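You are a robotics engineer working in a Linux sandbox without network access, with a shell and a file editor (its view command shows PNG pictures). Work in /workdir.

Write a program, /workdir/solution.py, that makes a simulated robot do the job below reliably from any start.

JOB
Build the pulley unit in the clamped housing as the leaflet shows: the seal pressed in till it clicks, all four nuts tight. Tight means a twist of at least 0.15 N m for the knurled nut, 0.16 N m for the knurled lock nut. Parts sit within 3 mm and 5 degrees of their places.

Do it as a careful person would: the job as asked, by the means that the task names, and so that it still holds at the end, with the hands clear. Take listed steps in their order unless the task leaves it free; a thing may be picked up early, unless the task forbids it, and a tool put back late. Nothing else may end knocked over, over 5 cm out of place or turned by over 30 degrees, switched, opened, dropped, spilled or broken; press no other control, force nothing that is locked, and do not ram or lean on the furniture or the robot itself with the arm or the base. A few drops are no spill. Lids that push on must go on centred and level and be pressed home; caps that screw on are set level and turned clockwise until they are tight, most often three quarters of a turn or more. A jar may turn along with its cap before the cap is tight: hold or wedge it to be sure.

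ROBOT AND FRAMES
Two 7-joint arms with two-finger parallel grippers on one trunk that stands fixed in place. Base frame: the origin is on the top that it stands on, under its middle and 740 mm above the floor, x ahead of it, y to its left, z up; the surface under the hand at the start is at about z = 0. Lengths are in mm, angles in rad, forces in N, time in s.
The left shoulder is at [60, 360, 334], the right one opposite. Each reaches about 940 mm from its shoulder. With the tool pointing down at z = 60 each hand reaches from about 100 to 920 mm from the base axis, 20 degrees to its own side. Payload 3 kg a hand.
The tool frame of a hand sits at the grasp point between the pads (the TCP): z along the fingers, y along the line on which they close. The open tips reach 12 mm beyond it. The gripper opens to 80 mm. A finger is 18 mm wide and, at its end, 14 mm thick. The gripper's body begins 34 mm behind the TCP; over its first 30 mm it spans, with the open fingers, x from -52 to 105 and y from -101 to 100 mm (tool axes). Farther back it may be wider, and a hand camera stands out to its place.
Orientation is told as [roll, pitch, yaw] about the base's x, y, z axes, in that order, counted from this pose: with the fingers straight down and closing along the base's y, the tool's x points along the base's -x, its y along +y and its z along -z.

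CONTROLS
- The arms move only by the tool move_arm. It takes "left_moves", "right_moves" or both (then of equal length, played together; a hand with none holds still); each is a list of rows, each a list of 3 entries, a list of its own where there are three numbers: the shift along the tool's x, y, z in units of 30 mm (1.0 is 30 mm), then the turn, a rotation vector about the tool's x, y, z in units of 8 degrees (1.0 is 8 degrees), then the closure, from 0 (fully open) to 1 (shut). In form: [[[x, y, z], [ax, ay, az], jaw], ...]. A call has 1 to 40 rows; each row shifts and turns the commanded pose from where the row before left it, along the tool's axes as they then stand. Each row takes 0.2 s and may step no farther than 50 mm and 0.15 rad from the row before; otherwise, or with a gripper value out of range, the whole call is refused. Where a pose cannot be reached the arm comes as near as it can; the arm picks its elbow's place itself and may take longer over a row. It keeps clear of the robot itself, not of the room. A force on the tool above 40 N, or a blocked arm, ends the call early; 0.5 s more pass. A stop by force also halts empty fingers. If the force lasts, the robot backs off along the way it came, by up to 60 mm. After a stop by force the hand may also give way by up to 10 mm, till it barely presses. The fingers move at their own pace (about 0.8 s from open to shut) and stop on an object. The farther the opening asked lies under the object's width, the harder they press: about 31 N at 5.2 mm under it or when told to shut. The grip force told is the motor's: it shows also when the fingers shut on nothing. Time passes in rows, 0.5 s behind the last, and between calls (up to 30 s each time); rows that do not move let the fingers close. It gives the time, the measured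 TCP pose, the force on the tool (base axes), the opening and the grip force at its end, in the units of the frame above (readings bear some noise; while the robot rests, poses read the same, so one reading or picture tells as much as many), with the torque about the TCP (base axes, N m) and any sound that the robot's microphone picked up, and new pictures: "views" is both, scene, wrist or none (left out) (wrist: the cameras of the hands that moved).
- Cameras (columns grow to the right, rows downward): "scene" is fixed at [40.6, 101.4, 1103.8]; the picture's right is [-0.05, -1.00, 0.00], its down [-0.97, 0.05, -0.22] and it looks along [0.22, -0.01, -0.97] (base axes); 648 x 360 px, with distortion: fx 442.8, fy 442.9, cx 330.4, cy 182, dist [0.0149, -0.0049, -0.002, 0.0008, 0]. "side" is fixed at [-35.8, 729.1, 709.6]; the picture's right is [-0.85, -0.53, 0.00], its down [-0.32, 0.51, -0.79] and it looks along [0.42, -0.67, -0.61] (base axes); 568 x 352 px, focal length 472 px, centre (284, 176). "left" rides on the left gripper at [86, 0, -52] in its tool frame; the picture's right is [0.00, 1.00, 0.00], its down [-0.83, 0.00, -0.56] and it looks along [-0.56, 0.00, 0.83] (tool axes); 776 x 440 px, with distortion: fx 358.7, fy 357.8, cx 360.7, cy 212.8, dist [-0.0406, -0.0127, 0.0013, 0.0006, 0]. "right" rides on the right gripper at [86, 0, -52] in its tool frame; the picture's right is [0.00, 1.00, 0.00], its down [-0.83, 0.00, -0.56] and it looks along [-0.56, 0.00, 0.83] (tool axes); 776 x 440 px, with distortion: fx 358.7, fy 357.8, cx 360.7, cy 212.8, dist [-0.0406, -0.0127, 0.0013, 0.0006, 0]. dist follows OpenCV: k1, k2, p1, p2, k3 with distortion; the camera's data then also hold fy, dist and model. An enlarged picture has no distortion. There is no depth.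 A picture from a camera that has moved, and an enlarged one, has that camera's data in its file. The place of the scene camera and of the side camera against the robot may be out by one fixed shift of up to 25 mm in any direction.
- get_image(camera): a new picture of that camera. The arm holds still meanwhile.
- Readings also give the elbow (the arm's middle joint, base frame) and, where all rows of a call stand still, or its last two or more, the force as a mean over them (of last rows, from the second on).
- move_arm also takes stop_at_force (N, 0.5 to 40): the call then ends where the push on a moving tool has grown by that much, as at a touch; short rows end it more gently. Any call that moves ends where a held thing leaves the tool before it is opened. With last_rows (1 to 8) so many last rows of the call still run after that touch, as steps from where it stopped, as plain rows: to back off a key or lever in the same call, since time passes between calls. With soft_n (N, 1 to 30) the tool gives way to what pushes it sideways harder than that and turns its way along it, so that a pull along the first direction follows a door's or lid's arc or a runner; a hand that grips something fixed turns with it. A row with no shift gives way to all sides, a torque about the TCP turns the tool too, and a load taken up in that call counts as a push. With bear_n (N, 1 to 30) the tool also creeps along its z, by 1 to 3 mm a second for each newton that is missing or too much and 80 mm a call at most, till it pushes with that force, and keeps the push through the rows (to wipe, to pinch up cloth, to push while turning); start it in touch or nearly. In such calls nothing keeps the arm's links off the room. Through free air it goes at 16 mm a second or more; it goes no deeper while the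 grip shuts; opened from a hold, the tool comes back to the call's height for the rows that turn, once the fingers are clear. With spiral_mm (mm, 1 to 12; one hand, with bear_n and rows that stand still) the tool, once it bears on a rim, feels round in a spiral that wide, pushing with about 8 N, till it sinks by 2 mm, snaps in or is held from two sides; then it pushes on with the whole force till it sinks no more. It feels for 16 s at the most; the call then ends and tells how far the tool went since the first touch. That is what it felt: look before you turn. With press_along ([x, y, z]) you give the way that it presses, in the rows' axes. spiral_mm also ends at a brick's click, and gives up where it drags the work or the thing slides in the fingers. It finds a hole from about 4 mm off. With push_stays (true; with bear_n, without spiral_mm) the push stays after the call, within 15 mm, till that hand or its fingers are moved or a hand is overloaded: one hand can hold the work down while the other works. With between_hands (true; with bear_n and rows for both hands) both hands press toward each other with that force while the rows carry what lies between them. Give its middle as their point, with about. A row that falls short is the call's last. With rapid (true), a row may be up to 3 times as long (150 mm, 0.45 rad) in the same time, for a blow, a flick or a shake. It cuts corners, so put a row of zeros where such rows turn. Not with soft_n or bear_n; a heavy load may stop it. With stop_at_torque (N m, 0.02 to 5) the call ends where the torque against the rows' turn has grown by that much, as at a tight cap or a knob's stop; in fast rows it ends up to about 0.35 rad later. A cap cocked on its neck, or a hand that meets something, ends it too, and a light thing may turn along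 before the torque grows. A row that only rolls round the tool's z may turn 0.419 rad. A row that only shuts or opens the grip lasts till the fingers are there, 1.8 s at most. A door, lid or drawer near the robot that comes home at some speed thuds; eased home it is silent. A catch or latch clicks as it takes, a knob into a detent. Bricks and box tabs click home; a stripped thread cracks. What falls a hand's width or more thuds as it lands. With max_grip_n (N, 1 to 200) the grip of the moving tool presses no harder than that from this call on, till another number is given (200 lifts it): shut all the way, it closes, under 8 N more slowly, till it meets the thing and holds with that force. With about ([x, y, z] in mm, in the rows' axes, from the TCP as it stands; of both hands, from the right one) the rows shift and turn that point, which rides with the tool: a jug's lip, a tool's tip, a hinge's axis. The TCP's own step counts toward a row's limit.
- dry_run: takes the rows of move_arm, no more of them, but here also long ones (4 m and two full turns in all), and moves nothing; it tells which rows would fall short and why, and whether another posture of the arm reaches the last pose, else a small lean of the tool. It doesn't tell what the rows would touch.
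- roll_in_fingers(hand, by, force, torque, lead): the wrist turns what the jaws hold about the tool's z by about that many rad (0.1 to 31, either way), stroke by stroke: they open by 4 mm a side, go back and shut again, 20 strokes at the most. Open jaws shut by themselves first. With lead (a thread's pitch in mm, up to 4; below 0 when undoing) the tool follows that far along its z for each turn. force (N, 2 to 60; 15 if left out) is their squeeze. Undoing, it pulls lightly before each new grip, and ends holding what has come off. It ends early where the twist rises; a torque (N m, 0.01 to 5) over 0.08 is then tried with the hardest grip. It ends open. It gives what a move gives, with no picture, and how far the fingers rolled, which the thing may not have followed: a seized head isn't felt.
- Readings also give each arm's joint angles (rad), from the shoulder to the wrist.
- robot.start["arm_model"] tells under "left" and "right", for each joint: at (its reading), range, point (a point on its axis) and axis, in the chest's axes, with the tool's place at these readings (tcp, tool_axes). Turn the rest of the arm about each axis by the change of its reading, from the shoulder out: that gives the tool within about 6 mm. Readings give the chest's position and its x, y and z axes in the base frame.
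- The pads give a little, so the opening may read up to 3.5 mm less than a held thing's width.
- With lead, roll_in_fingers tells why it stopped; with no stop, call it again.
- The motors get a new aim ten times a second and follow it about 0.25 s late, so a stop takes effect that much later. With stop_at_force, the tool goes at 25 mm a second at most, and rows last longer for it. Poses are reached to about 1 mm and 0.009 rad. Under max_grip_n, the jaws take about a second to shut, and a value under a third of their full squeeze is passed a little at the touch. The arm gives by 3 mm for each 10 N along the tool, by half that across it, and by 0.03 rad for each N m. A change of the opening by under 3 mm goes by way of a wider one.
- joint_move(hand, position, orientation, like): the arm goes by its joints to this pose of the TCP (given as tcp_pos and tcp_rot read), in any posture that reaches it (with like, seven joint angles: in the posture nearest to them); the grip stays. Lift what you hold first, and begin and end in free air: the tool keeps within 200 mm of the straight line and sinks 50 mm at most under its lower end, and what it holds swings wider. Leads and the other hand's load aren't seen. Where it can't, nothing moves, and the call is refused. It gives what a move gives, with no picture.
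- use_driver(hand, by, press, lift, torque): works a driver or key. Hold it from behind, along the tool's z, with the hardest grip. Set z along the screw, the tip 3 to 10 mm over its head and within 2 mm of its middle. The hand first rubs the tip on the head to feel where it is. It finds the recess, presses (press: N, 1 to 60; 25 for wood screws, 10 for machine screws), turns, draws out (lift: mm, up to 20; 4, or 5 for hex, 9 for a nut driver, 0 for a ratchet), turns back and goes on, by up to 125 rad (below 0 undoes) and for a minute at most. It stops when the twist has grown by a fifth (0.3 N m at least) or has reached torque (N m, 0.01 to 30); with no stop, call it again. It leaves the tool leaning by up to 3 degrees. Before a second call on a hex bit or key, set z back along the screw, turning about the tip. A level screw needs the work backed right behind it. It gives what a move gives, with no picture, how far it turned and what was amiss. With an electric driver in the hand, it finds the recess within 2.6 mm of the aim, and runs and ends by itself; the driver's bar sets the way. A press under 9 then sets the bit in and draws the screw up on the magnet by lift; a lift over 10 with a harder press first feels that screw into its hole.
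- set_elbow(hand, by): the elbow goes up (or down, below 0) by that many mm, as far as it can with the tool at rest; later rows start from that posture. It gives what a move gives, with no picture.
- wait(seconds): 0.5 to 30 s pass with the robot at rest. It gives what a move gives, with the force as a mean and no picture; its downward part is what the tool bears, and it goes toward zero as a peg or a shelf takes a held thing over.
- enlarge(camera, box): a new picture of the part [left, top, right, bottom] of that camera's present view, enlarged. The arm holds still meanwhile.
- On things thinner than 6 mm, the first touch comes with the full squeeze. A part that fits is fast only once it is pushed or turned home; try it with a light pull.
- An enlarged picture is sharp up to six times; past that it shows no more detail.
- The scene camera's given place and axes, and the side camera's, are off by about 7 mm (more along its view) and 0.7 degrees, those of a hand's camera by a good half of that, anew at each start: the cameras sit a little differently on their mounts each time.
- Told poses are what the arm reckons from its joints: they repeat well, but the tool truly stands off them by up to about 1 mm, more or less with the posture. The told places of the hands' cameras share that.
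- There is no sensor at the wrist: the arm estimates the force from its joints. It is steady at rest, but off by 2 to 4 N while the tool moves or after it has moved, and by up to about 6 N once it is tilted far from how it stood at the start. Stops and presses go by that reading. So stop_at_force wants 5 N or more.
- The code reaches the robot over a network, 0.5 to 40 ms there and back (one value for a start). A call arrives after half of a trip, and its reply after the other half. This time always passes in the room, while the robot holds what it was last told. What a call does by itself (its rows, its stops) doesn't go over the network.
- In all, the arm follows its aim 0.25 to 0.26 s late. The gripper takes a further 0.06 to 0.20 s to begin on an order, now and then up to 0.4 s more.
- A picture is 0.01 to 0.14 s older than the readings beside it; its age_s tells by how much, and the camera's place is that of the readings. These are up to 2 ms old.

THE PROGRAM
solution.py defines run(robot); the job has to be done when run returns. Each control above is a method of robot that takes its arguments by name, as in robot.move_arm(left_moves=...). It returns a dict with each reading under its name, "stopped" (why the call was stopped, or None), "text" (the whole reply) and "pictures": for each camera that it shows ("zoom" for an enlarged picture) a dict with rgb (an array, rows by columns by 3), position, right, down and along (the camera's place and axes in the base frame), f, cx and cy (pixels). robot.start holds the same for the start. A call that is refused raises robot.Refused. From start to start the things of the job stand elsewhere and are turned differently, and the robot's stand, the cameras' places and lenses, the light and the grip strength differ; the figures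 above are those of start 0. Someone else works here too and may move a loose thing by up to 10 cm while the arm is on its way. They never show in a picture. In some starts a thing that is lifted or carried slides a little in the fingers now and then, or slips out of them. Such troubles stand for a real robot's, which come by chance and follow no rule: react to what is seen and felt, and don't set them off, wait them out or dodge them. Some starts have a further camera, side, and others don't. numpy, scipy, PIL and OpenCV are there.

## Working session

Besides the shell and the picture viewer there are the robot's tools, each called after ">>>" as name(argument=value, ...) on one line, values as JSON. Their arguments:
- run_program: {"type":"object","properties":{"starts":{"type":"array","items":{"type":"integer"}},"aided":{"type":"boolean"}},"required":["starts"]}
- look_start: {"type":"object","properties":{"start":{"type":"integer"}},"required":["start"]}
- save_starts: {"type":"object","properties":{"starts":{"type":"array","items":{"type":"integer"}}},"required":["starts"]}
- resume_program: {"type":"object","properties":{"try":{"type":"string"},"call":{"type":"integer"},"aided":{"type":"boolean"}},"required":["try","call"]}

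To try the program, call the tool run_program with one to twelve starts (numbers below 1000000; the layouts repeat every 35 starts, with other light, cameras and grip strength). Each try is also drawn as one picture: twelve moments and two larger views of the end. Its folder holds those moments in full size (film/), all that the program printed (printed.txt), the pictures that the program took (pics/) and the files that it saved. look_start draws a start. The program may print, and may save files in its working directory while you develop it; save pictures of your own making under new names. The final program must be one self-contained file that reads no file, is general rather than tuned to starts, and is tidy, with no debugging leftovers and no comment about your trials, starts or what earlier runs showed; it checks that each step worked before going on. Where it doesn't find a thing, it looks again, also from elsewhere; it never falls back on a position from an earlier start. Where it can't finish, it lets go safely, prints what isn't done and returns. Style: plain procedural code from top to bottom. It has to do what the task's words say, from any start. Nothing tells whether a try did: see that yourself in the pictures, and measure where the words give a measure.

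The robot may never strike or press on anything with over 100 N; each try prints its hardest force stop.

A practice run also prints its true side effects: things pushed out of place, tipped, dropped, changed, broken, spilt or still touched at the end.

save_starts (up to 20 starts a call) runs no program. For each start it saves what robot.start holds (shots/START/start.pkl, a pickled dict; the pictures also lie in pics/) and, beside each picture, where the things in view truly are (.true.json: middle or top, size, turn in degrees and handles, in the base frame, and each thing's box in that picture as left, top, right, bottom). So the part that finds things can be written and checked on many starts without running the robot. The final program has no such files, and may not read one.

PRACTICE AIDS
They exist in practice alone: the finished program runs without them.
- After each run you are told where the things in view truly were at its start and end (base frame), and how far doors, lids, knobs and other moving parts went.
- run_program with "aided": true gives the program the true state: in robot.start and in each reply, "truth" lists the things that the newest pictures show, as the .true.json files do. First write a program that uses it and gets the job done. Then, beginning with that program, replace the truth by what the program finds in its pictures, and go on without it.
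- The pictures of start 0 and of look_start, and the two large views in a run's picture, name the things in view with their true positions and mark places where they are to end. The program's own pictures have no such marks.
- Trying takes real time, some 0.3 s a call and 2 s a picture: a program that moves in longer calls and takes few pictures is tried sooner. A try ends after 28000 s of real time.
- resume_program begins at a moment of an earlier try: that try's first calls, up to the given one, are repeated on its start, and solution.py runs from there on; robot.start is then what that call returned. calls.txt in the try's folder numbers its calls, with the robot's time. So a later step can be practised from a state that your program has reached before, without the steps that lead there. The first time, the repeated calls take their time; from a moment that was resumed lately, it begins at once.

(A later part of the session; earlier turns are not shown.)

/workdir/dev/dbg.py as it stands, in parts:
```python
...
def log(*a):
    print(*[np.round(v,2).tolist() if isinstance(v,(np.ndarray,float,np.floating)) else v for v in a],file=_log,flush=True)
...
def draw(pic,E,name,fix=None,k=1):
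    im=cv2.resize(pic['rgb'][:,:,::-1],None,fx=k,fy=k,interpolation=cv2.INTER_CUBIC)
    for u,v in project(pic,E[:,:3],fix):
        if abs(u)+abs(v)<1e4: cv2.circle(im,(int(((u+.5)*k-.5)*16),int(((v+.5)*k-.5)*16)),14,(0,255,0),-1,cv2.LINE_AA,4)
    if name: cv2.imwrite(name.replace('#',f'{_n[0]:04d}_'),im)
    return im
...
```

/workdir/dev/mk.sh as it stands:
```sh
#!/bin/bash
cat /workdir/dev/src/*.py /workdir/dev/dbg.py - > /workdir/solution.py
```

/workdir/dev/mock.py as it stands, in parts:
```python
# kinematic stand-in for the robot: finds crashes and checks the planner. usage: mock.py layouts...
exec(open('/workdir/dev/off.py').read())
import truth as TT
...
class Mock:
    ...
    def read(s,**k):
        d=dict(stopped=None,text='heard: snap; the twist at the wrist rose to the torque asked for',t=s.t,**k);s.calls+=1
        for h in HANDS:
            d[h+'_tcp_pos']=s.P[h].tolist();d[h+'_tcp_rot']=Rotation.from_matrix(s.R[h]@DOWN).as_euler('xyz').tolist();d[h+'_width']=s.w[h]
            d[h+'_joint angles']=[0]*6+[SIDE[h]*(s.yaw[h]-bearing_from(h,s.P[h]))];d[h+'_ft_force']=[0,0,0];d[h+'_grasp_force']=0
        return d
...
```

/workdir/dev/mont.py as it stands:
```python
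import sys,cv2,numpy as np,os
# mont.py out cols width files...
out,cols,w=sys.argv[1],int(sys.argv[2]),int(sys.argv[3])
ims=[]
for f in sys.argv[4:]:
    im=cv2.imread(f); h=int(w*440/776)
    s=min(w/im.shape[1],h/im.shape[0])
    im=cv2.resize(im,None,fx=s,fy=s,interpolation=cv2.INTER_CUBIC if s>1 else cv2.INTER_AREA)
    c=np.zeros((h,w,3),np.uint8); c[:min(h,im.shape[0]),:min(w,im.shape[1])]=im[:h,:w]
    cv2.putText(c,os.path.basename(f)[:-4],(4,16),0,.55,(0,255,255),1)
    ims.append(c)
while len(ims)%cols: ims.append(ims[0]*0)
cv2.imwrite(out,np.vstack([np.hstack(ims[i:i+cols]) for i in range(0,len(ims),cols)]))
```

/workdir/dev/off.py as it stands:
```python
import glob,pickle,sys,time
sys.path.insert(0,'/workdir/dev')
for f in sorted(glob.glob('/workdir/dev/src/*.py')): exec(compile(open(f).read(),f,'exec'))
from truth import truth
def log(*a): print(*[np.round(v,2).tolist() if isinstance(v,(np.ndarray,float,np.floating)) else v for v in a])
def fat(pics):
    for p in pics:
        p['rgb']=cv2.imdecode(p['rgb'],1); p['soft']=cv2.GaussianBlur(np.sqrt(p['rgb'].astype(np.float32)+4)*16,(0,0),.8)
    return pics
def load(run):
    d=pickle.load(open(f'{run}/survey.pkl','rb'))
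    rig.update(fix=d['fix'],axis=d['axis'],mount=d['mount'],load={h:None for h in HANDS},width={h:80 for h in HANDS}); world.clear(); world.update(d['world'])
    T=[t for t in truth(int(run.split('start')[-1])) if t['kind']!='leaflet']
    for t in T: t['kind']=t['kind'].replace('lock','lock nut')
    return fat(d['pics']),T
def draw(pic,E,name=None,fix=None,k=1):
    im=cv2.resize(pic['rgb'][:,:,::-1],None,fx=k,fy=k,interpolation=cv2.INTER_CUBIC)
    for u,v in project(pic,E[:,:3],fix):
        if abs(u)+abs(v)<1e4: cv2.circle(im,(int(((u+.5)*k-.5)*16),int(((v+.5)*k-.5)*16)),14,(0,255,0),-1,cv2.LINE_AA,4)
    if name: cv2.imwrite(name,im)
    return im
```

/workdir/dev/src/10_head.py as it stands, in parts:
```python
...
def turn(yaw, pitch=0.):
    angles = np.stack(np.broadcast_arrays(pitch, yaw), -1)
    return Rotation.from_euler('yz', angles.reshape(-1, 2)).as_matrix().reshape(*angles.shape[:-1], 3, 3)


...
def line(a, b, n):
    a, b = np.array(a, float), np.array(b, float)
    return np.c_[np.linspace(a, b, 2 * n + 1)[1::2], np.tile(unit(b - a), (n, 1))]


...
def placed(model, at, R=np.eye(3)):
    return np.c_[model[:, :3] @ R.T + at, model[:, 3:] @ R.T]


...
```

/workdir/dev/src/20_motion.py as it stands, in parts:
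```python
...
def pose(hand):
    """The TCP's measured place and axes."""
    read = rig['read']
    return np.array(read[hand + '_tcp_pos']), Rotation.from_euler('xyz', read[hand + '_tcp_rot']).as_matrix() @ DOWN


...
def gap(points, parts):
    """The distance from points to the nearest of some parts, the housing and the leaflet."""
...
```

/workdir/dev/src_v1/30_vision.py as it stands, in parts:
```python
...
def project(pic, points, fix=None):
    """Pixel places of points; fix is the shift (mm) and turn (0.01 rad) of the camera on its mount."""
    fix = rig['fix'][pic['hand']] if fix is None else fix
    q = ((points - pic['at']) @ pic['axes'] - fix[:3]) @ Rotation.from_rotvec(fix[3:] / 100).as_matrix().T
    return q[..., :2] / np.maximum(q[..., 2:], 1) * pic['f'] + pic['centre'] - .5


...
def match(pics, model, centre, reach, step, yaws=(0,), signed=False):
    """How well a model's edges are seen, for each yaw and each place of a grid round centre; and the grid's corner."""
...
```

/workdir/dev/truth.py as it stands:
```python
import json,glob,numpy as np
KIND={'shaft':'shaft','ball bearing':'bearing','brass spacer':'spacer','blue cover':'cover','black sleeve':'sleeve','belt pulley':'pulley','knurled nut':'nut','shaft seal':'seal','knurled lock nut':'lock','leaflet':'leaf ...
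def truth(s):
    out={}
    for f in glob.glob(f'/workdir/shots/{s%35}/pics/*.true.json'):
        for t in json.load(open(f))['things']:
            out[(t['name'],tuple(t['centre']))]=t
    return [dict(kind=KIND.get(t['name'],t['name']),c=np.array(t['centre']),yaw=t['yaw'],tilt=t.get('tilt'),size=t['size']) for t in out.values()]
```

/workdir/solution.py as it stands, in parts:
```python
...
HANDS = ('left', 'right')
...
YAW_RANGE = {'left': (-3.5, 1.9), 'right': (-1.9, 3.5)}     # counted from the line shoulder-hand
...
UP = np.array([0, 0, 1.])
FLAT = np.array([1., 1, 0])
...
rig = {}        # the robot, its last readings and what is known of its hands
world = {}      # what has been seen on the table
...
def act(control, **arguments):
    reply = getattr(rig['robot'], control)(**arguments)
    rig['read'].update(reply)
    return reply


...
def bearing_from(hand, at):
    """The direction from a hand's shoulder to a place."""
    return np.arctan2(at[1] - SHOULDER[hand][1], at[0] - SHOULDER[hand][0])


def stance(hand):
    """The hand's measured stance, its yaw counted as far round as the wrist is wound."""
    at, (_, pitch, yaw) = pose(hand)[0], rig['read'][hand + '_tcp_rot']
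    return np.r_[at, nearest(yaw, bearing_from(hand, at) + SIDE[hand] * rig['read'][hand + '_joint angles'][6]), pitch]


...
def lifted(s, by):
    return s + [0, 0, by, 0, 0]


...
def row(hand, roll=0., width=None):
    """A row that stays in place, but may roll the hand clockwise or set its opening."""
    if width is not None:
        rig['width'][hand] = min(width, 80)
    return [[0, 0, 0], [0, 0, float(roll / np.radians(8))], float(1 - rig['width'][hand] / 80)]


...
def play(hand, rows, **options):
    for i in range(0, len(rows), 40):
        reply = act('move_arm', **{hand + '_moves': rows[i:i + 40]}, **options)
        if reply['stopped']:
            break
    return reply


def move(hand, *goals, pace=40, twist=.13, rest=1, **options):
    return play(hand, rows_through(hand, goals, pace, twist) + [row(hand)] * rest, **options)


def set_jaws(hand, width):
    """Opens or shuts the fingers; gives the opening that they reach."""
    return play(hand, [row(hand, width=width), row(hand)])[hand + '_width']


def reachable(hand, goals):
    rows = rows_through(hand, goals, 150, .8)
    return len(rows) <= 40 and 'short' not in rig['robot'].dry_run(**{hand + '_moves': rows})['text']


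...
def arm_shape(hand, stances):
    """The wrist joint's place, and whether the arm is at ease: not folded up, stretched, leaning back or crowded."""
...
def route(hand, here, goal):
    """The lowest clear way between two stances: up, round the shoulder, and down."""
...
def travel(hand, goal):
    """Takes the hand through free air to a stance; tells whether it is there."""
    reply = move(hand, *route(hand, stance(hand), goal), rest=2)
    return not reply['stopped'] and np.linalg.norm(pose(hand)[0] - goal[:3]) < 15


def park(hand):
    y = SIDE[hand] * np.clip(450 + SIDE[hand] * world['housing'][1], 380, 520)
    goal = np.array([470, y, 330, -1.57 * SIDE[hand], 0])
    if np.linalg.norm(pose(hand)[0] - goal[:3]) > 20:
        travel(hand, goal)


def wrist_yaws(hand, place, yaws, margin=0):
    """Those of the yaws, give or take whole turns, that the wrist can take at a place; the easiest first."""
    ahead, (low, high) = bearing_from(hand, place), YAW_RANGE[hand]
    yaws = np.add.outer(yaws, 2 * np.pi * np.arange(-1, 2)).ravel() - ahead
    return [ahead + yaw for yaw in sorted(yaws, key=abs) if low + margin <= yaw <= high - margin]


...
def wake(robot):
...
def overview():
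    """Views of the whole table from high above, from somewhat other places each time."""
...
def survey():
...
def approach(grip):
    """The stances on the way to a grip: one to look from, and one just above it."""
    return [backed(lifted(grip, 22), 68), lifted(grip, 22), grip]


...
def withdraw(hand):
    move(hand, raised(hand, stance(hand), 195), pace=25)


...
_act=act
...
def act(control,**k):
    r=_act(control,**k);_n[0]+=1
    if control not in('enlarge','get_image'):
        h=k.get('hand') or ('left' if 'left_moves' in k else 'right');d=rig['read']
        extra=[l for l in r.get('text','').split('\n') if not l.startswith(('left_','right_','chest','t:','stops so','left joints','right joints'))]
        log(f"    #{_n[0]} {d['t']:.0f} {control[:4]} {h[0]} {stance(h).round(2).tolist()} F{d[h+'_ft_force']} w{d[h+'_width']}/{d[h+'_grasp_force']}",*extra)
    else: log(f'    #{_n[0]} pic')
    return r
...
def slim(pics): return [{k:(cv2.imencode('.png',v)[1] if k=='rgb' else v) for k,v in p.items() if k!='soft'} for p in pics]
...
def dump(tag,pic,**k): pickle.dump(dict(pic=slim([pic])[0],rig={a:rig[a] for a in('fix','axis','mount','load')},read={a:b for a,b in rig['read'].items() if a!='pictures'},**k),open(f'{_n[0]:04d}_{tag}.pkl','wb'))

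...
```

```bash
cd /workdir; cat > dev/seg.sh <<'E'
#!/bin/bash
# seg.sh run from to [width] : log between two call numbers, without pictures and the survey's moves
awk -v a=$2 -v b=$3 '{ if (match($0,/^    #[0-9]+/)) n=substr($0,6,RLENGTH-5)+0; if(n>=a&&n<=b) print }' runs/$1/log.txt | grep -vE '^    #[0-9]+ pic$|, 0\.[56]\] F.*w(80|79)' | sed -E 's/, /,/g; s/^ +//; s/ move / /; s/stopped in row ([0-9]+) \((left|right) hand\)/STOP\1/; s/; the commanded pose.*//; s/the force on the tool changed by as much as was asked/force/; s/([0-9])\.0\b/\1/g; s/the (left|right) tool went since the first touch/went/' | cut -c1-${4:-150}
E
chmod +x dev/seg.sh; dev/seg.sh 024_start83 286 310; echo; dev/seg.sh 024_start88 319 390 | grep -v ^part; echo;  dev/seg.sh 024_start89 452 466
```

```text
height seal 101.5 0.54
grasp sleeve right [374.25,-358.25,36,0.01,0] -8 [60.55] 3
#287 883 r [374.6,-357.6,126.1,0.01,0] F[1.5,-0.1,1.2] w80/0
locate sleeve 0.87 [375.04,-356.34,-0.33,0] 0.51 [0.79,1.91,-0.33]
#289 884 r [375.9,-356.4,83.3,0,0] F[-0.2,-2,0] w46.8/0.1
#290 886 r [375.2,-356.2,58.1,0,-0.01] F[0.8,0.8,2.9] w46.8/0.1
#291 887 r [374.9,-356.3,36.1,0.01,0.01] F[0.3,-1.9,0.6] w46.8/0
#292 889 r [374.9,-356.4,36.1,0.01,0.01] F[-0.7,-1.2,0.7] w30.4/28.8
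#293 890 r [374.8,-356.4,58.4,0,-0] F[-0.7,-1.5,-1.2] w30.4/28.9
carry [314.49,-125.8,176.1,0.84,0.01] [51.21]
#294 894 r [313.6,-126,211.6,0.85,0] F[1.1,-1.1,-0.4] w30.4/28.8
in hand sleeve 0.83 [-1.42,0.15,1.37,0.68,-0] 0.9 y 0.06
#296 896 r [314.2,-127,212.4,0.85,0.01] F[0.2,0.7,-0.7] w30.4/28.6
#297 897 r [314.1,-127.2,200.5,0.85,-0] F[-0.5,-1.2,1.5] w30.4/28.6
#298 900 r [314.1,-127,144.3,0.85,-0] F[0.6,0.2,-0.9] w30.4/28.7 STOP13: force
#299 906 r [313.5,-127.1,123.4,0.85,-0.01] F[1.7,-1.4,0.5] w30.4/28.5 went: [-0.9,-0.7,0.1] heard: pop STOP2: it sank and bears again,or is held from 
#300 907 r [313.5,-127.1,123.4,0.85,-0.01] F[0.3,-1.6,0.5] w46.4/0
#301 908 r [313,-126.8,195.7,0.85,-0.01] F[-0.8,-2.1,-2.2] w46.4/0
#302 910 r [334.8,-103.2,199.5,0.86,0] F[0.7,-2,1] w79.6/0
height sleeve 89.5 0.54
#304 915 r [468.7,-520.4,329.2,1.57,0] F[0.3,-0.2,0.6] w79.6/0
grasp pulley left [275.25,90.25,15,-0.9,0] -8 [68.08] 3
#305 919 l [274.4,90.1,105.2,-0.9,-0] F[0.7,1,-0.2] w79.6/0.1
locate pulley 0.89 [274.51,90.69,0.09,-0] 0.89 [-0.74,0.44,0.09]
#307 920 l [275,91.1,61.1,-0.89,0] F[0.2,0,-0.3] w73.7/0
#308 922 l [274.5,91.1,37.7,-0.9,0] F[1,0.7,0.8] w73.7/0.1
#309 923 l [275.1,90.5,15.2,-0.9,0] F[0.8,0,0.1] w73.7/0
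#310 924 l [275,90.5,15.1,-0.9,0] F[0.5,0.3,-0.2] w57.3/29.3

#319 800 r [337.4,-106.2,200.6,0.75,-0] F[-0.6,-2.2,-1.2] w79.4/0
height seal 101 0.56
grasp sleeve right [218.25,-521.75,38.12,-0.8,0.3] 4 [136.85] 1
#321 804 r [231,-535.6,126.7,-0.8,0.3] F[0.7,-1.6,0.5] w79.4/0
locate sleeve 0.89 [216.55,-522,-0.24,0] 0.68 [-1.7,-0.25,-0.24]
#323 806 r [222,-527.7,83.8,-0.8,0.3] F[-0.1,-2.3,1] w47.4/0.1
#324 808 r [216.6,-521.8,60.9,-0.8,0.3] F[0.2,-2.2,0.6] w47.4/0
#325 809 r [216.3,-522.1,53.4,-0.8,0.3] F[-0.6,-1.4,0.9] w47.4/0 right hand out of reach,approached as far as the arm can: row 3 (row 3: the arm would
#326 810 r [216.2,-522.1,53.3,-0.8,0.3] F[-0.6,-1.4,1] w0/29.1
#327 811 r [216.2,-522.1,53.2,-0.8,0.3] F[-0.5,-1.2,0.8] w47/0.1
#328 813 r [230.8,-537,125.5,-0.8,0.3] F[0.5,-2.8,0] w47/0
#361 837 r [358.2,-419.5,401.2,-0,0.61] F[0.8,0.1,0] w80/0
#371 845 l [469.8,379.6,330.2,-1.57,0] F[-0.1,-0.3,1] w80/0
grasp sleeve right [185.25,-433.25,38.92,-0.73,0.75] 22.4 [89.24] 2
#372 849 r [220.2,-465,110.4,-0.73,0.75] F[-0.2,-2.8,0.7] w80/0.1
locate sleeve 0.95 [183.73,-434.57,0.2,-0] 0.67 [-1.52,-1.32,0.2]
#374 850 r [195.6,-446.6,79.2,-0.73,0.75] F[0.2,-2.1,1.2] w47/0
#375 852 r [183.8,-434.2,60.9,-0.73,0.75] F[-0.7,-3.6,1.2] w47/0.1
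#376 854 r [183.2,-434.2,39.1,-0.73,0.75] F[-0.7,-2.7,1.2] w47/0
#377 855 r [183.3,-434.2,39.1,-0.73,0.75] F[-0.5,-2.4,1.5] w30.1/38.1
#378 856 r [184.2,-434.9,60.6,-0.73,0.76] F[0.5,-2.8,-0.8] w30.1/38.1
carry [314.09,-126.57,179.1,0.84,0.75] [46.76]
#379 862 r [313.7,-127.5,214.3,0.84,0.75] F[2.5,-2.1,2] w30.1/38.2
in hand sleeve 0.75 [-2.62,0.28,1.92,-19.25,0] 0.49 y 0.3
#381 864 r [314.9,-125.8,218.3,0.84,0.94] F[3.6,-2.5,1.1] w30.1/38.2
#382 866 r [314.4,-126.7,205.4,0.84,0.94] F[2.5,-2.7,2.5] w30.1/38.1
#383 868 r [315.5,-126.3,176.5,0.84,0.94] F[2.6,-3.3,2.2] w30.1/37.4 STOP8: force
#384 872 r [316.1,-124.8,155.8,0.82,0.92] F[3.7,-2.2,-3.3] w30.1/38 went: [0.3,0.8,-17.2] STOP2: it sank and bears again,or is held from two sides
#385 874 r [316.2,-124.9,155.8,0.83,0.92] F[3.2,-3.1,1.8] w47.4/0
#386 875 r [316.3,-125.2,196,0.83,0.92] F[2.5,-3,0.4] w47.4/0.1
#387 878 r [334.5,-103.6,200,0.83,0] F[-0.2,-2.1,-0.9] w80/0.1
height sleeve 87.5 0.52
#389 882 r [470.2,-520,331.2,1.57,0] F[0.1,-2.2,-0.6] w80/0.1
grasp pulley left [180.75,232.75,17.89,-0.81,0.52] 13 [184.46] 2
#390 886 l [204.4,208.5,98.8,-0.81,0.53] F[0,-0.9,-1.4] w80/0

#452 1115 r [275,-388.4,83.1,-0.14,0.45] F[1.7,1.3,0.9] w46.5/0.1
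#453 1117 r [263.8,-386.2,61.1,-0.13,0.45] F[0.7,0.8,-0.9] w46.5/0.1
#454 1119 r [263.6,-386.2,38,-0.12,0.45] F[0.8,1.1,1.4] w46.5/0.1
#455 1120 r [263.7,-386.2,38.1,-0.12,0.45] F[0.6,0.6,1.2] w30.3/36.8
#456 1121 r [264.3,-386,60.7,-0.12,0.45] F[1.5,1,-0.7] w30.3/37.3
carry [314.42,-25.75,178.1,1.02,0.45] [50.12]
#457 1126 r [316.5,-25.8,211.8,1.02,0.45] F[2,2.6,-1.2] w30.3/37.5
in hand sleeve 0.74 [-1.21,0.89,0.33,1.2,0] 0.89 y 0.71
#459 1128 r [314.5,-26.9,213.5,1.02,0.43] F[0.7,3.1,-1] w30.3/36.3
#460 1129 r [315,-27.6,202.4,1.01,0.44] F[0.9,1.4,1.3] w30.3/37.4
#461 1132 r [314.4,-27,146.1,1.02,0.44] F[0.7,0.3,-0.1] w30.3/37 STOP13: force
#462 1142 r [313.7,-27.2,124.8,1.01,0.43] F[2.2,1.9,0.1] w30.3/37.1 went: [-0.9,0,0.1] STOP2: it sank and bears again,or is held from two sides
#463 1143 r [313.7,-27.2,124.8,1.01,0.43] F[0.3,2,0] w47.4/0
#464 1144 r [313.7,-27.3,195.2,1.01,0.42] F[0.7,2.6,0] w47.4/0.1
#465 1146 r [330.5,-0.6,199.4,1.01,0] F[0.7,0.7,-0.5] w80.1/0
height sleeve 84.5 0.57
```

```bash
cd /workdir; python dev/mont.py tmp/m.png 3 430 $(ls runs/024_start89/*hand.jpg | sed -n '5,9p') $(ls runs/024_start73/*hand.jpg | sed -n 5p) $(ls runs/024_start88/*hand.jpg | sed -n 10p) $(ls runs/024_start83/*hand.jpg | sed -n 10p) $(ls runs/024_start81/*hand.jpg | sed -n 7p)
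```

```text
(no output)
```

View /workdir/tmp/m.png

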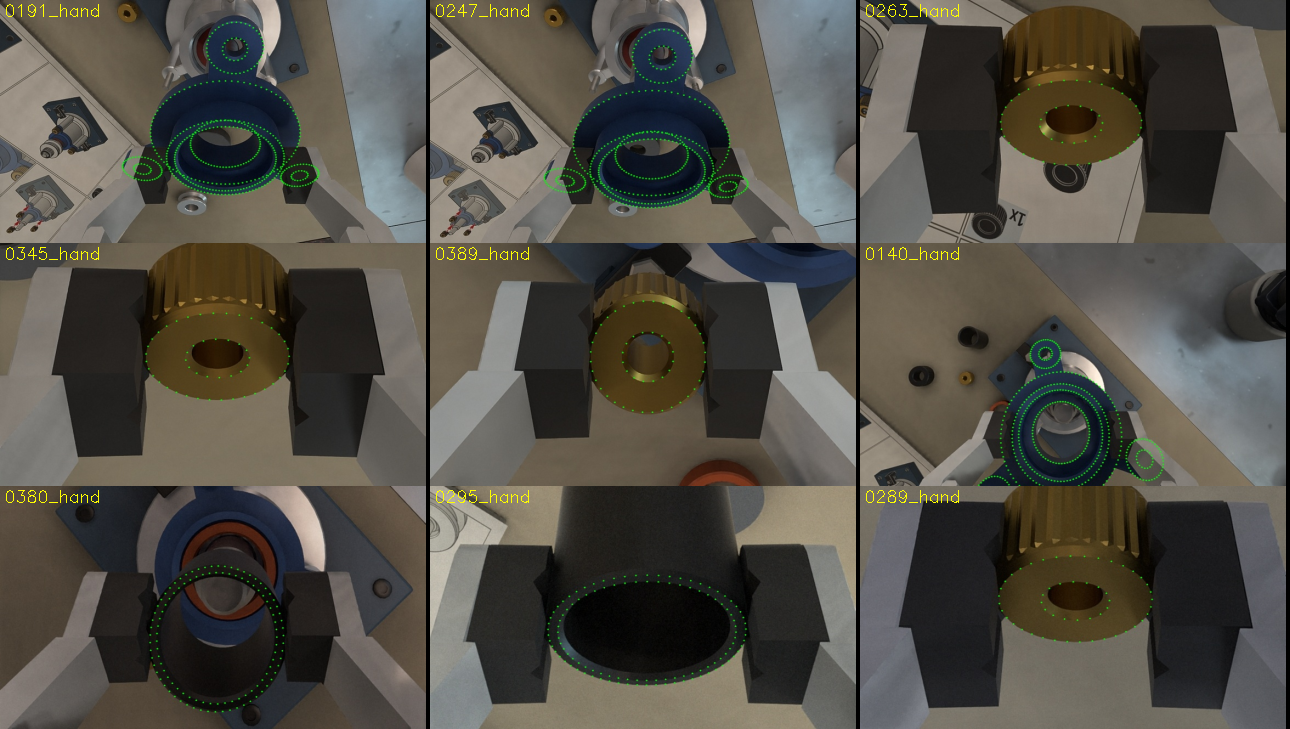

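```bash
cd /workdir; f(){ echo "== $1 $4"; dev/seg.sh 024_start$1 $2 $3 125 | grep -E "^#|^grasp|^lost|^part $4|^in hand|^locate $4" | grep -vE ",(400|40[0-9]|39[0-9])[.,]"; }; f 104 360 410 pul | sed -n 1,12p; f 81 137 186 cov | sed -n 1,8p; f 81 202 252 nut | head -12;  f 88 121 166 bea | head -8; f 89 290 340 nut | head -10; f 89 490 536 lock | head -7; f 90 153 200 nut | head -10
```

```text
== 104 pul
#360 990 r [116.7,133.5,15.5,1.46,0] F[-0.8,-0.8,1.3] w74.1/0
#361 991 r [116.7,133.3,14.3,1.46,0] F[-0.6,-1.2,1.5] w57/26.2
#362 993 r [116.6,133.3,37.1,1.46,0] F[0.7,-0.9,-1.9] w57/26.2
#363 995 r [124.3,128.4,211.2,1.44,-0.01] F[0.7,-2.4,-0.2] w0/18.4 STOP7: the held thing left the tool
lost or askew pulley
part pulley [111.75,135.25,0] 0 0.95
#406 1027 l [470,380.1,330.3,-1.57,0.01] F[-2.6,-0.2,0.1] w79.4/0
grasp pulley right [111.75,135.25,15,1.47,0] -4.08 [149.26] 0
#407 1033 r [111.6,134.4,103.1,1.47,-0] F[0.2,0.8,-0.1] w80/0.1
locate pulley 0.99 [112.03,135.28,-0.17,0] 1 [0.28,0.03,-0.17]
#409 1034 r [112.1,135.2,61.7,1.47,0] F[-1.1,-0.8,1.7] w74.1/0.1
== 81 cov
#137 237 r [192.8,-266.9,30.2,0.61,0.6] F[-1.5,-0.8,-2.5] w50.4/39.5
#138 239 r [192.5,-266.8,51.9,0.62,0.6] F[-2.4,0.8,-4] w50.4/38.7
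#139 242 r [235.5,-177.6,211,0.92,0.6] F[-0.5,3,-1.3] w0/25.4 STOP8: the held thing left the tool
lost or askew cover
part cover [210.75,-277.25,0] -0.63 0.83
#182 278 l [469.5,379.3,330.2,-1.57,0] F[-1.2,-0.3,-2.3] w80.1/0
grasp cover right [210.75,-277.25,29.89,0.5,0.52] 13 [34.69] 0
== 81 nut
#202 329 r [423.5,-388.7,37,-0.08,0] F[-1.2,1.2,-2] w35.7/0.1
#203 330 r [423.4,-389.4,15.4,-0.08,-0] F[-0.5,1.4,-0.6] w35.7/0.1
#204 332 r [423.4,-389.4,15.3,-0.08,-0] F[-0.5,1.4,-1] w18.9/39.2
#205 333 r [423.2,-388.6,36.6,-0.08,0] F[0.5,0.1,-3.4] w0/30.2
lost or askew nut
#206 334 l [469.6,379.3,330.2,-1.57,0] F[0.7,0.9,-2.1] w80.1/0.1 STOP1: the held thing left the tool
part nut [365.25,-344.75,0] 0 0.96
part nut [423.75,-383.75,0] 0 0.93
part nut [119.25,-82.25,0] 0 0.91
#248 367 l [469.6,380.5,330.3,-1.57,0] F[-1.4,1.4,-0.3] w80.1/0.1
grasp nut right [365.25,-344.75,15,0.05,0] -8 [38.13] 0
== 88 bea
#121 211 l [317.3,85.2,16.7,-0.82,0] F[1,-0.7,1] w67.8/0
#122 213 l [317.4,85.4,16.9,-0.82,-0.01] F[0.4,0.1,0.7] w51.2/37.9
#123 215 l [317.4,85.6,38.7,-0.83,0] F[-0.1,-0.8,-0.6] w0/20 STOP4: the held thing left the tool
lost or askew bearing
part bearing [318.75,88.75,0] 0 0.98
#166 255 r [471,-520.5,330.3,1.57,0] F[2,-0.4,-0.6] w80/0
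grasp bearing left [318.75,88.75,17,-0.81,0] -8 [49.07] 0
== 89 nut
#290 536 r [407.3,-75.4,37.5,3.09,0] F[0.3,-0.2,-0.6] w36.3/0.1
#291 538 r [407,-75.9,15.2,3.09,0] F[1.2,-0.2,0.3] w36.3/0.1
#292 540 r [407,-75.9,15.1,3.09,0] F[1.7,-0.2,-0.1] w18.9/36.9
#293 541 r [406.9,-76.1,37.4,3.09,-0] F[-0.6,0.7,-1.2] w0/26.9
lost or askew nut
#294 542 l [470,423.3,330.2,-1.57,0] F[0.9,-0.5,-0.1] w80.1/0.2 STOP1: the held thing left the tool
part nut [407.25,-77.75,0] 0 0.94
part nut [156.75,-220.25,0] 0 0.94
#336 579 l [469.7,424.1,331.2,-1.57,0] F[1.3,-1.4,0.3] w80.1/0.1
== 89 lock
#490 1193 r [574.9,-371.1,15,-0.03,0] F[0,0.9,-0.2] w30.6/37.4
#491 1194 r [575.6,-371.2,37,-0.03,0] F[1.6,0.6,-0.6] w30.6/37.4
#492 1197 r [530.9,-249.2,210.2,0.31,-0] F[-0.3,2.2,0.8] w0/26.9 heard: thud STOP11: the held thing left the tool
lost or askew lock nut
part lock nut [570.75,-274.25,0] 0 0.8
#535 1228 l [470.4,423.7,329.8,-1.57,-0] F[1.5,-0.3,-0.6] w80.1/0
== 90 nut
#153 267 r [445.2,-314.9,14.8,0.11,-0.01] F[-0.6,0.1,0.9] w19.2/22.1
#154 268 r [444.3,-314.6,37.4,0.11,0] F[-0.9,1.1,-1.4] w19.2/22
#155 271 r [366.3,-25.3,190.2,0.73,-0] F[-0.3,1.5,-1.1] w0/17 heard: thud STOP13: the held thing left the tool
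lost or askew nut
part nut [332.25,-182.75,0] 0 0.98
part nut [408.75,-97.25,0] 0 0.98
part nut [530.25,-353.75,0] 0 0.95
#198 311 l [470.2,424.2,330.5,-1.57,0] F[2.4,2.2,-0.4] w79.9/0.1
grasp nut right [332.25,-182.75,15,1.08,0] -6.95 [19.9] 0
```

```bash
cd /workdir; for s in 81 83 92 103; do echo == $s; grep -E "^part|^grasp" runs/024_start$s/log.txt | tail -8 | cut -c1-100; done; echo; grep -E "^part" runs/024_start83/log.txt | head -14; grep -hE "^part shaft" runs/024*/log.txt | awk '{print $NF}' | tr '\n' ' '; for k in bearing spacer cover nut seal sleeve pulley "lock nut" holder; do echo; echo -n "$k: "; grep -hE "^part $k" runs/024*/log.txt | awk '{print $NF}' | sort -n | head -8| tr '\n' ' '; done
```

```text
== 81
part holder [368.25, 100.75, 0.0] 0 0.95
part pulley [164.25, 31.75, 0.0] 0 0.96
part sleeve [191.25, -412.25, 0.0] 0 0.89
part lock nut [297.75, -412.25, 0.0] 0 0.79
part holder [368.25, 99.25, 0.0] 0 0.94
part pulley [164.25, 33.25, 0.0] 0 0.97
part sleeve [191.25, -412.25, 0.0] 0 0.92
part lock nut [297.75, -412.25, 0.0] 0 0.8
== 83
part holder [417.75, 49.75, 0.0] 0 0.94
part lock nut [299.25, -236.75, 0.0] 0 0.88
part holder [417.75, 48.25, 0.0] 0 0.94
part lock nut [299.25, -236.75, 0.0] 0 0.88
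part holder [417.75, 49.75, 0.0] 0 0.95
part lock nut [299.25, -236.75, 0.0] 0 0.87
part holder [419.25, 48.25, 0.0] 0 0.93
part lock nut [299.25, -236.75, 0.0] 0 0.86
== 92
part bearing [75.75, 222.25, 0.0] 0 0.95
part seal [396.75, -20.75, 0.0] 0 0.97
part sleeve [369.75, -200.75, 0.0] 0 0.96
part nut [279.75, -442.25, 0.0] 0 0.98
part cover [266.25, -187.25, 0.0] -0.68 0.87
part nut [182.25, -407.75, 0.0] 0 0.96
part lock nut [359.25, -277.25, 0.0] 0 0.87
part nut [156.75, -56.75, 0.0] 0 0.89
== 103
part nut [399.75, -7.25, 0.0] 0 0.95
part lock nut [342.75, -292.25, 0.0] 0 0.86
part holder [416.25, 148.75, 0.0] 0 0.94
part pulley [366.75, 258.25, 0.0] 0 0.95
part seal [413.25, -346.25, 0.0] 0 0.95
part nut [399.75, -7.25, 0.0] 0 0.96
part sleeve [269.25, -337.25, 0.0] 0 0.91
part lock nut [336.75, -290.75, 0.0] 0 0.86

part holder [417.75, 48.25, 0.0] 0 0.94
part pulley [275.25, 90.25, 0.0] 0 0.98
part bearing [291.75, -4.25, 0.0] 0 0.98
part bearing [525.75, 126.25, 0.0] 0 0.96
part seal [479.25, -199.25, 0.0] 0 0.95
part spacer [393.75, 340.75, 0.0] 0 0.96
part nut [102.75, -196.25, 0.0] 0 0.95
part nut [186.75, -257.75, 0.0] 0 0.95
part sleeve [374.25, -358.25, 0.0] 0 0.91
part lock nut [299.25, -236.75, 0.0] 0 0.88
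part nut [179.25, -439.25, 0.0] 0 0.88
part cover [480.75, -589.25, 0.0] -0.31 0.71
part shaft [447.75, -61.25, 0.0] 0 0.57
part holder [419.25, 48.25, 0.0] 0 0.94
0.66 0.57 0.53 0.58 0.61 0.5 0.57 0.54 0.5 0.6 0.66 0.6 
bearing: 0.93 0.94 0.94 0.94 0.95 0.95 0.95 0.95 
spacer: 0.92 0.93 0.94 0.94 0.95 0.95 0.95 0.96 
cover: 0.71 0.74 0.83 0.83 0.86 0.86 0.87 0.87 
nut: 0.88 0.89 0.91 0.91 0.92 0.92 0.92 0.92 
seal: 0.92 0.94 0.94 0.95 0.95 0.95 0.95 0.96 
sleeve: 0.83 0.86 0.88 0.89 0.89 0.89 0.9 0.9 
pulley: 0.94 0.94 0.95 0.95 0.95 0.96 0.96 0.96 
lock nut: 0.73 0.77 0.78 0.79 0.8 0.8 0.81 0.81 
holder: 0.92 0.92 0.92 0.93 0.93 0.93 0.93 0.93 
```

```bash
cd /workdir; cat > tmp/l.py <<'E'
exec(open('/workdir/dev/off.py').read())
def outline(*sections):
    """A round part on its side as seen from above, from its sections: start, end, radius."""
    return np.vstack([line(a, b, int(np.linalg.norm(np.subtract(a, b)) / 4) + 1) for s,e,r in sections for a,b in
        (([s,r,14],[e,r,14]),([s,-r,14],[e,-r,14]),([e,-r*.7,14],[e,r*.7,14]))])
LY=outline((-62,-49,16),(-49,50,12.5),(52,73,6.7))
for run in ['runs/020_start47','runs/024_start71','runs/024_start90']:
    pics,T=load(run); views=[pics[i:i+4] for i in range(0,len(pics),4)]
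    t0=time.time();yaws=np.radians(range(0,360,4));top=None
    for view in views:
        sc,corner=match(view,LY,np.array([360.,-50,0]),(330,640),2.,yaws)
        sc=np.array([cv2.dilate(s,np.ones((2,2))) for s in sc])
        top=(sc,sc*0) if top is None else (np.maximum(top[0],sc),np.maximum(top[1],np.minimum(top[0],sc)))
    S=(top[0]+top[1])/2;B=S.max(0);A=S.argmax(0)
    c=[(B[i,j],corner+np.array([i-.5,j-.5,0])*2,np.degrees(yaws[A[i,j]])) for i,j in np.argwhere(B==cv2.dilate(B,np.ones((21,21))))]
    c=[x for x in sorted(c,key=lambda x:-x[0])[:200] if gap(x[1],[])>8]
    print(run,time.time()-t0,[t['c'] for t in T if t['kind']=='shaft'])
    for x in c[:5]: log(*x)
E
python tmp/l.py
```

```text
Traceback (most recent call last):
  File "/workdir/tmp/l.py", line 16, in <module>
    c=[x for x in sorted(c,key=lambda x:-x[0])[:200] if gap(x[1],[])>8]
                                                        ~~~^^^^^^^^^
  File "/workdir/dev/src/20_motion.py", line 111, in gap
    pulley = [] if world['left']['pulley'] else [[0, 0, 0, 0, 29, 139]]
                   ~~~~~^^^^^^^^
KeyError: 'left'
```

```bash
cd /workdir; sed -i "s/^    pics,T=load(run); views=/    pics,T=load(run); world['left']=dict(COUNT); print({k:v for k,v in world.items() if k!='parts'}.keys()); views=/" tmp/l.py; sed -i "s/^    t0=time.time();yaws/    if 'leaflet' not in world: find_fixtures(views)\n    t0=time.time();yaws/" tmp/l.py; python tmp/l.py
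```

```text
dict_keys(['housing', 'leaflet', 'left'])
runs/020_start47 2.3294525146484375 [array([413., 287.,  14.])]
0.75 [419.0, 283.0, 0.0] 56.0
0.75 [421.0, 283.0, 0.0] 56.0
0.5899999737739563 [503.0, -665.0, 0.0] 268.0
0.5600000023841858 [295.0, -623.0, 0.0] 0.0
0.5600000023841858 [297.0, -623.0, 0.0] 0.0
dict_keys(['left', 'surveys', 'spoilt', 'housing', 'leaflet'])
runs/024_start71 4.612928152084351 [array([ 171., -111.,   73.])]
0.6399999856948853 [225.0, -171.0, 0.0] 268.0
0.6399999856948853 [225.0, -169.0, 0.0] 268.0
0.6399999856948853 [227.0, -171.0, 0.0] 268.0
0.6399999856948853 [227.0, -169.0, 0.0] 268.0
0.6299999952316284 [225.0, -123.0, 0.0] 268.0
dict_keys(['left', 'surveys', 'spoilt', 'housing', 'leaflet'])
runs/024_start90 3.908024311065674 [array([425., -90.,  73.])]
0.6000000238418579 [31.0, 281.0, 0.0] 172.0
0.5899999737739563 [225.0, 41.0, 0.0] 92.0
0.5899999737739563 [227.0, 41.0, 0.0] 92.0
0.5799999833106995 [395.0, -17.0, 0.0] 92.0
0.5699999928474426 [227.0, -75.0, 0.0] 268.0
```

```bash
cd /workdir; cat > tmp/l2.py <<'E'
exec(open('/workdir/tmp/l.py').read().split('for run in')[0])
pics,T=load('runs/020_start47')
M=placed(LY,np.array([420,283,0.]),turn(np.radians(56)));out=[]
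for p in pics:
    uv=project(p,M[:,:3]);h,w=p['rgb'].shape[:2]
    if uv.min()>0 and (uv.max(0)<[w,h]).all():
        im=draw(p,M,k=2);c=(uv.mean(0)*2).astype(int);im=cv2.copyMakeBorder(im,220,220,220,220,0)
        out.append(im[c[1]:c[1]+440,c[0]:c[0]+440]);print(p['at'].round())
cv2.imwrite('tmp/m.png',np.hstack(out[:3]))
E
python tmp/l2.py
```

```text
[485. 300. 484.]
[ 307. -279.  490.]
[ 485. -299.  484.]
```

View /workdir/tmp/m.png

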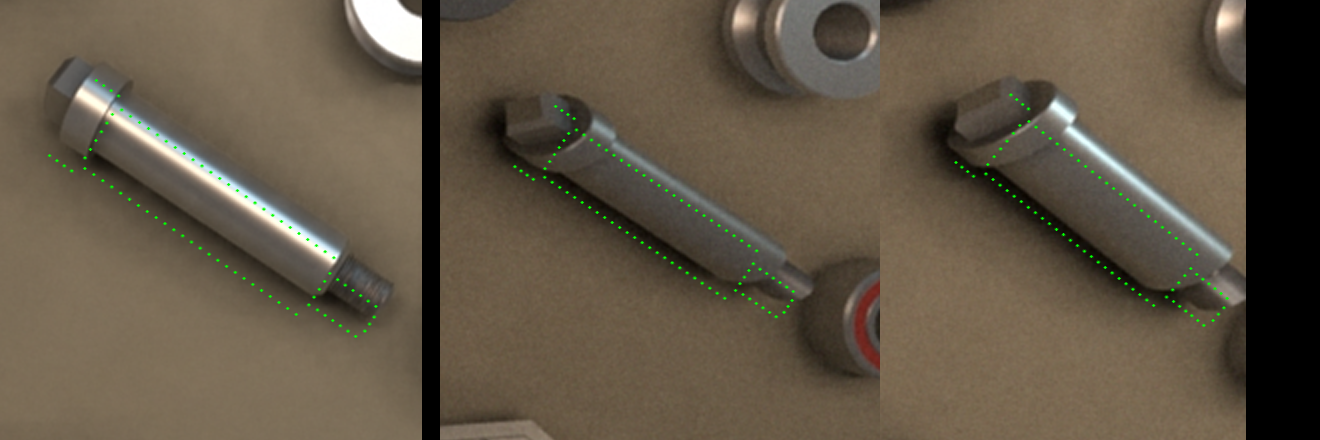

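```bash
cd /workdir; grep -n "roll_in" runs/024_start90/calls.txt | head -2; cat > tmp/exp.py <<'E'

def tru(name,near=None,cams=('right','left','scene')):
    for cam in cams:
        T=[t for t in _act('get_image',camera=cam)['truth'] if t['name']==name] if True else []
        if T: return min(T,key=lambda t:np.linalg.norm(np.array(t['centre'])-near)) if near is not None else T[0]
def snap(name): pickle.dump(dict(pics=slim(sum(overview(),[])),fix=rig['fix'],axis=rig['axis'],world=world,mount=rig['mount'],truth=_act('get_image',camera='scene')['truth']),open(name,'wb'))
def nuts(robot):
    wake(robot);d=pickle.load(open('/workdir/runs/024_start90/survey.pkl','rb')) if 0 else None
    h='right';s0=stance(h);s0[4]=0;rig['width'][h]=27;c=np.r_[s0[:2],101]
    def yaw():
        t=tru('knurled nut',c,('right',));return t and t['yaw']
    def stroke(sweep,n,**k):
        move(h,np.r_[s0[:3],s0[3]-(1.5 if sweep<0 else 0),0],twist=.14)
        play(h,[row(h,width=0),row(h)]);y0=stance(h)[3]
        r=play(h,[row(h,sweep/n)]*n,**k);T=r[h+'_ft_torque'][2];F=r[h+'_ft_force'];a=y0-stance(h)[3];g=r[h+'_grasp_force']
        set_jaws(h,27);log('EXP',sweep,n,k,'STOP' if r['stopped'] else '-','turned',a,'T',T,'F',F,'g',g,'yaw',yaw())
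    log('EXP start yaw',yaw())
    for tq in(.06,.1,.15):
        for n in (15,5):
            move(h,s0,twist=.14);r=play(h,[row(h,1.5/n)]*n,stop_at_torque=tq);log('EXP free',tq,n,bool(r['stopped']),s0[3]-stance(h)[3],r[h+'_ft_torque'][2])
    for i in range(3): stroke(1.5,4)
    stroke(-1.5,6)
    for tq in(.08,.08,.12,.12,.16,.16,.2,.2,.25,.25,.3,.4): stroke(1.2,24,stop_at_torque=tq)
    for i in range(4): stroke(1.5,4)
    for tq in(.17,.17,.17,.2,.2,.2): stroke(1.5,10,stop_at_torque=tq)
    for tq in(.17,.17,.19,.19):
        move(h,s0,twist=.14);act('roll_in_fingers',hand=h,by=1,force=60,torque=tq,lead=1);rig['width'][h]=27;log('EXP roll',tq,yaw())
def run(robot):
    if robot.start['t']>1: return nuts(robot)
    wake(robot);survey()
    for hand in HANDS: park(hand)
    for P in([77,222],[183,-409],[182,293]):
        for hand in HANDS:
            P=np.r_[P[:2],0.];ahead=bearing_from(hand,P);near=(P[1]>0)==(hand=='left')
            for pitch in((.6,.75,.87) if near else(-.3,0,.4,.8)):
                out=''
                for yaw in np.arange(-3.5,3.51,.5):
                    if not YAW_RANGE[hand][0]<=yaw<=YAW_RANGE[hand][1]: out+=' ';continue
                    if near and abs(yaw)>1.6: out+=' ';continue
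                    g=np.r_[P+17*UP,ahead+yaw,pitch];look,above,low=approach(g)
                    over=np.r_[world['housing']+200*UP,bearing_from(hand,world['housing']),pitch]
                    way=[*route(hand,stance(hand),look),above,low]
                    ok=reachable(hand,way);ok2=ok and reachable(hand,way+[above,*route(hand,above,over)])
                    e=arm_shape(hand,np.array(approach(g)))[1].all()
                    out+=('#' if e else '+') if ok2 else 'i' if ok else ('e' if e else '.')
                log('EXP',P[:2],hand,pitch,out)
    h='left';t=tru('shaft');log('EXP',t)
    a=np.radians(t['yaw']+90);d=turn(a)@[1,0,0];c=np.array(t['centre'])*FLAT;F=c-73*d
    y=wrist_yaws(h,c,[a,a+np.pi])[0];g=np.r_[F+116*d+15*UP,y,0]
    rig['width'][h]=50;travel(h,lifted(g,60));move(h,g,pace=5,stop_at_force=10);set_jaws(h,0)
    for b0,b1 in((0,.5),(.5,1),(1,1.57)):
        move(h,*[np.r_[F+116*np.cos(b)*d+(116*np.sin(b)+15*np.cos(b)+2)*UP,y,0] for b in np.linspace(b0,b1,6)[1:]]);log('EXP',b1,tru('shaft',None,('left',)))
    move(h,lifted(stance(h),20),pace=10);log('EXP up',tru('shaft',None,('left',)))
    for n in(20,15,12,9,7):
        play(h,[row(h)]*6,max_grip_n=n);log('EXP',n,tru('shaft',None,('left',)))
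    play(h,[row(h)]*3,max_grip_n=200)
    if rig['read'][h+'_width']>20:
        travel(h,np.r_[170,120,200,y,0]);move(h,np.r_[170,120,135,y,.5],pace=5,stop_at_force=10)
        move(h,np.r_[170,120,128,y,.5],pace=5,stop_at_force=10);set_jaws(h,70);withdraw(h)
    park(h);h='right'
    part=[p for p in world['parts'] if p['kind']=='sleeve'][0];g=np.r_[part['at']+36*UP,0,0]
    rig['width'][h]=50;travel(h,lifted(g,60));move(h,g,pace=8);set_jaws(h,0);move(h,lifted(g,60));move(h,g+[-30,-60,10,.6,.9]);set_jaws(h,60);withdraw(h)
    snap('lying.pkl');log('EXP',tru('shaft',None,('scene',)),tru('black sleeve',None,('scene',)))
E
dev/mk.sh < tmp/exp.py; python - <<'E'
import pickle
d=pickle.load(open('/workdir/shots/12/start.pkl','rb'));print(d.keys())
E
grep -n "truth" runs/01*/solution.py | head -5
```

```text
241:241 443.5 s roll_in_fingers
244:244 464.1 s roll_in_fingers
dict_keys(['stopped', 'text', 't', 'left_tcp_pos', 'left_tcp_rot', 'left_ft_force', 'left_ft_torque', 'left_width', 'left_grasp_force', 'left_joint angles', 'left_elbow', 'right_tcp_pos', 'right_tcp_rot', 'right_ft_force', 'right_ft_torque', 'right_width', 'right_grasp_force', 'right_joint angles', 'right_elbow', 'chest position', 'chest axes', 'pictures', 'arm_model'])
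```

>>> run_program(starts=[12], aided=true)

```text
start 12: the program ran to its end; ended at 186 s after 352 calls; force stops 0; side effects: none; picture: runs/025_start12/film.png
truly, at the start (base frame, mm): shaft middle [413.0, 287.0, 14.0], turned -36.0 degrees; ball bearing middle [161.0, 16.0, 8.0], turned 7.0 degrees; ball bearing middle [469.0, 394.0, 8.0], turned -34.0 degrees; brass spacer middle [411.0, 82.0, 8.0], turned -85.0 degrees; blue cover middle [350.0, -166.0, 12.0], turned -22.0 degrees; black sleeve middle [458.0, -221.0, 18.0], turned 124.0 degrees; belt pulley middle [340.0, 361.0, 10.0], turned 164.0 degrees; knurled nut middle [221.0, -391.0, 6.0], turned -142.0 degrees; knurled nut middle [483.0, -21.0, 6.0], turned 147.0 degrees; knurled nut middle [178.0, -183.0, 6.0], turned -46.0 degrees; shaft seal middle [431.0, -44.0, 5.0], turned -87.0 degrees; knurled lock nut middle [459.0, -338.0, 7.0], turned -173.0 degrees; leaflet middle [625.0, 38.0, 133.0], turned -86.0 degrees; shaft holder middle [300.0, 199.0, 8.0], turned -76.0 degrees
truly, at the end (base frame, mm): shaft middle [228.0, 150.0, 20.0], turned 39.0 degrees; ball bearing middle [161.0, 16.0, 8.0], turned 7.0 degrees; ball bearing middle [469.0, 394.0, 8.0], turned -34.0 degrees; brass spacer middle [411.0, 82.0, 8.0], turned -85.0 degrees; blue cover middle [350.0, -166.0, 12.0], turned -22.0 degrees; black sleeve middle [426.0, -282.0, 16.0], turned 125.0 degrees; belt pulley middle [340.0, 361.0, 10.0], turned 164.0 degrees; knurled nut middle [221.0, -391.0, 6.0], turned -142.0 degrees; knurled nut middle [483.0, -21.0, 6.0], turned 147.0 degrees; knurled nut middle [178.0, -183.0, 6.0], turned -46.0 degrees; shaft seal middle [431.0, -44.0, 5.0],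 turned -87.0 degrees; knurled lock nut middle [459.0, -338.0, 7.0], turned -173.0 degrees; leaflet middle [625.0, 38.0, 133.0], turned -86.0 degrees
```

>>> resume_program(try="024_start90", call=240, aided=true)

```text
start 90: the program ran to its end; ended at 662 s after 157 calls; force stops 0; side effects: none; picture: runs/026_start90/film.png
truly, at the start (base frame, mm): shaft middle [425.0, -90.0, 73.0], turned -167.0 degrees; ball bearing middle [283.0, 180.0, 8.0], turned 21.0 degrees; ball bearing middle [204.0, 308.0, 8.0], turned -32.0 degrees; brass spacer middle [370.0, 263.0, 8.0], turned -162.0 degrees; blue cover middle [187.0, -49.0, 12.0], turned 175.0 degrees; black sleeve middle [349.0, -366.0, 18.0], turned -21.0 degrees; belt pulley middle [293.0, 275.0, 10.0], turned -2.0 degrees; knurled nut middle [528.0, -355.0, 6.0], turned 170.0 degrees; knurled nut middle [332.0, -182.0, 6.0], turned -120.0 degrees; knurled nut middle [445.0, -315.0, 6.0], turned -91.0 degrees; shaft seal middle [464.0, 43.0, 5.0], turned -31.0 degrees; knurled lock nut middle [394.0, -304.0, 7.0], turned 137.0 degrees; shaft holder middle [420.0, 149.0, 8.0], turned -90.0 degrees; leaflet middle [615.0, -27.0, 133.0], turned -90.0 degrees
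truly, at the end (base frame, mm): shaft middle [315.0, -26.0, 85.0], turned -88.0 degrees; ball bearing middle [315.0, -26.0, 44.0], turned -2.0 degrees; ball bearing middle [315.0, -26.0, 75.0], turned -114.0 degrees; brass spacer middle [315.0, -26.0, 59.0], turned 155.0 degrees; blue cover middle [309.0, -36.0, 95.0], turned 150.0 degrees; black sleeve middle [349.0, -366.0, 18.0], turned -21.0 degrees; belt pulley middle [293.0, 275.0, 10.0], turned -2.0 degrees; knurled nut middle [528.0, -355.0, 6.0], turned 170.0 degrees; knurled nut middle [365.0, -26.0, 101.0], turned -164.0 degrees; knurled nut middle [407.0, -99.0, 6.0], turned -89.0 degrees; shaft seal middle [464.0, 43.0, 5.0], turned -31.0 degrees; knurled lock nut middle [394.0, -304.0, 7.0], turned 137.0 degrees; shaft holder middle [420.0, 149.0, 8.0], turned -90.0 degrees; leaflet middle [615.0, -27.0, 133.0], turned -90.0 degrees
```

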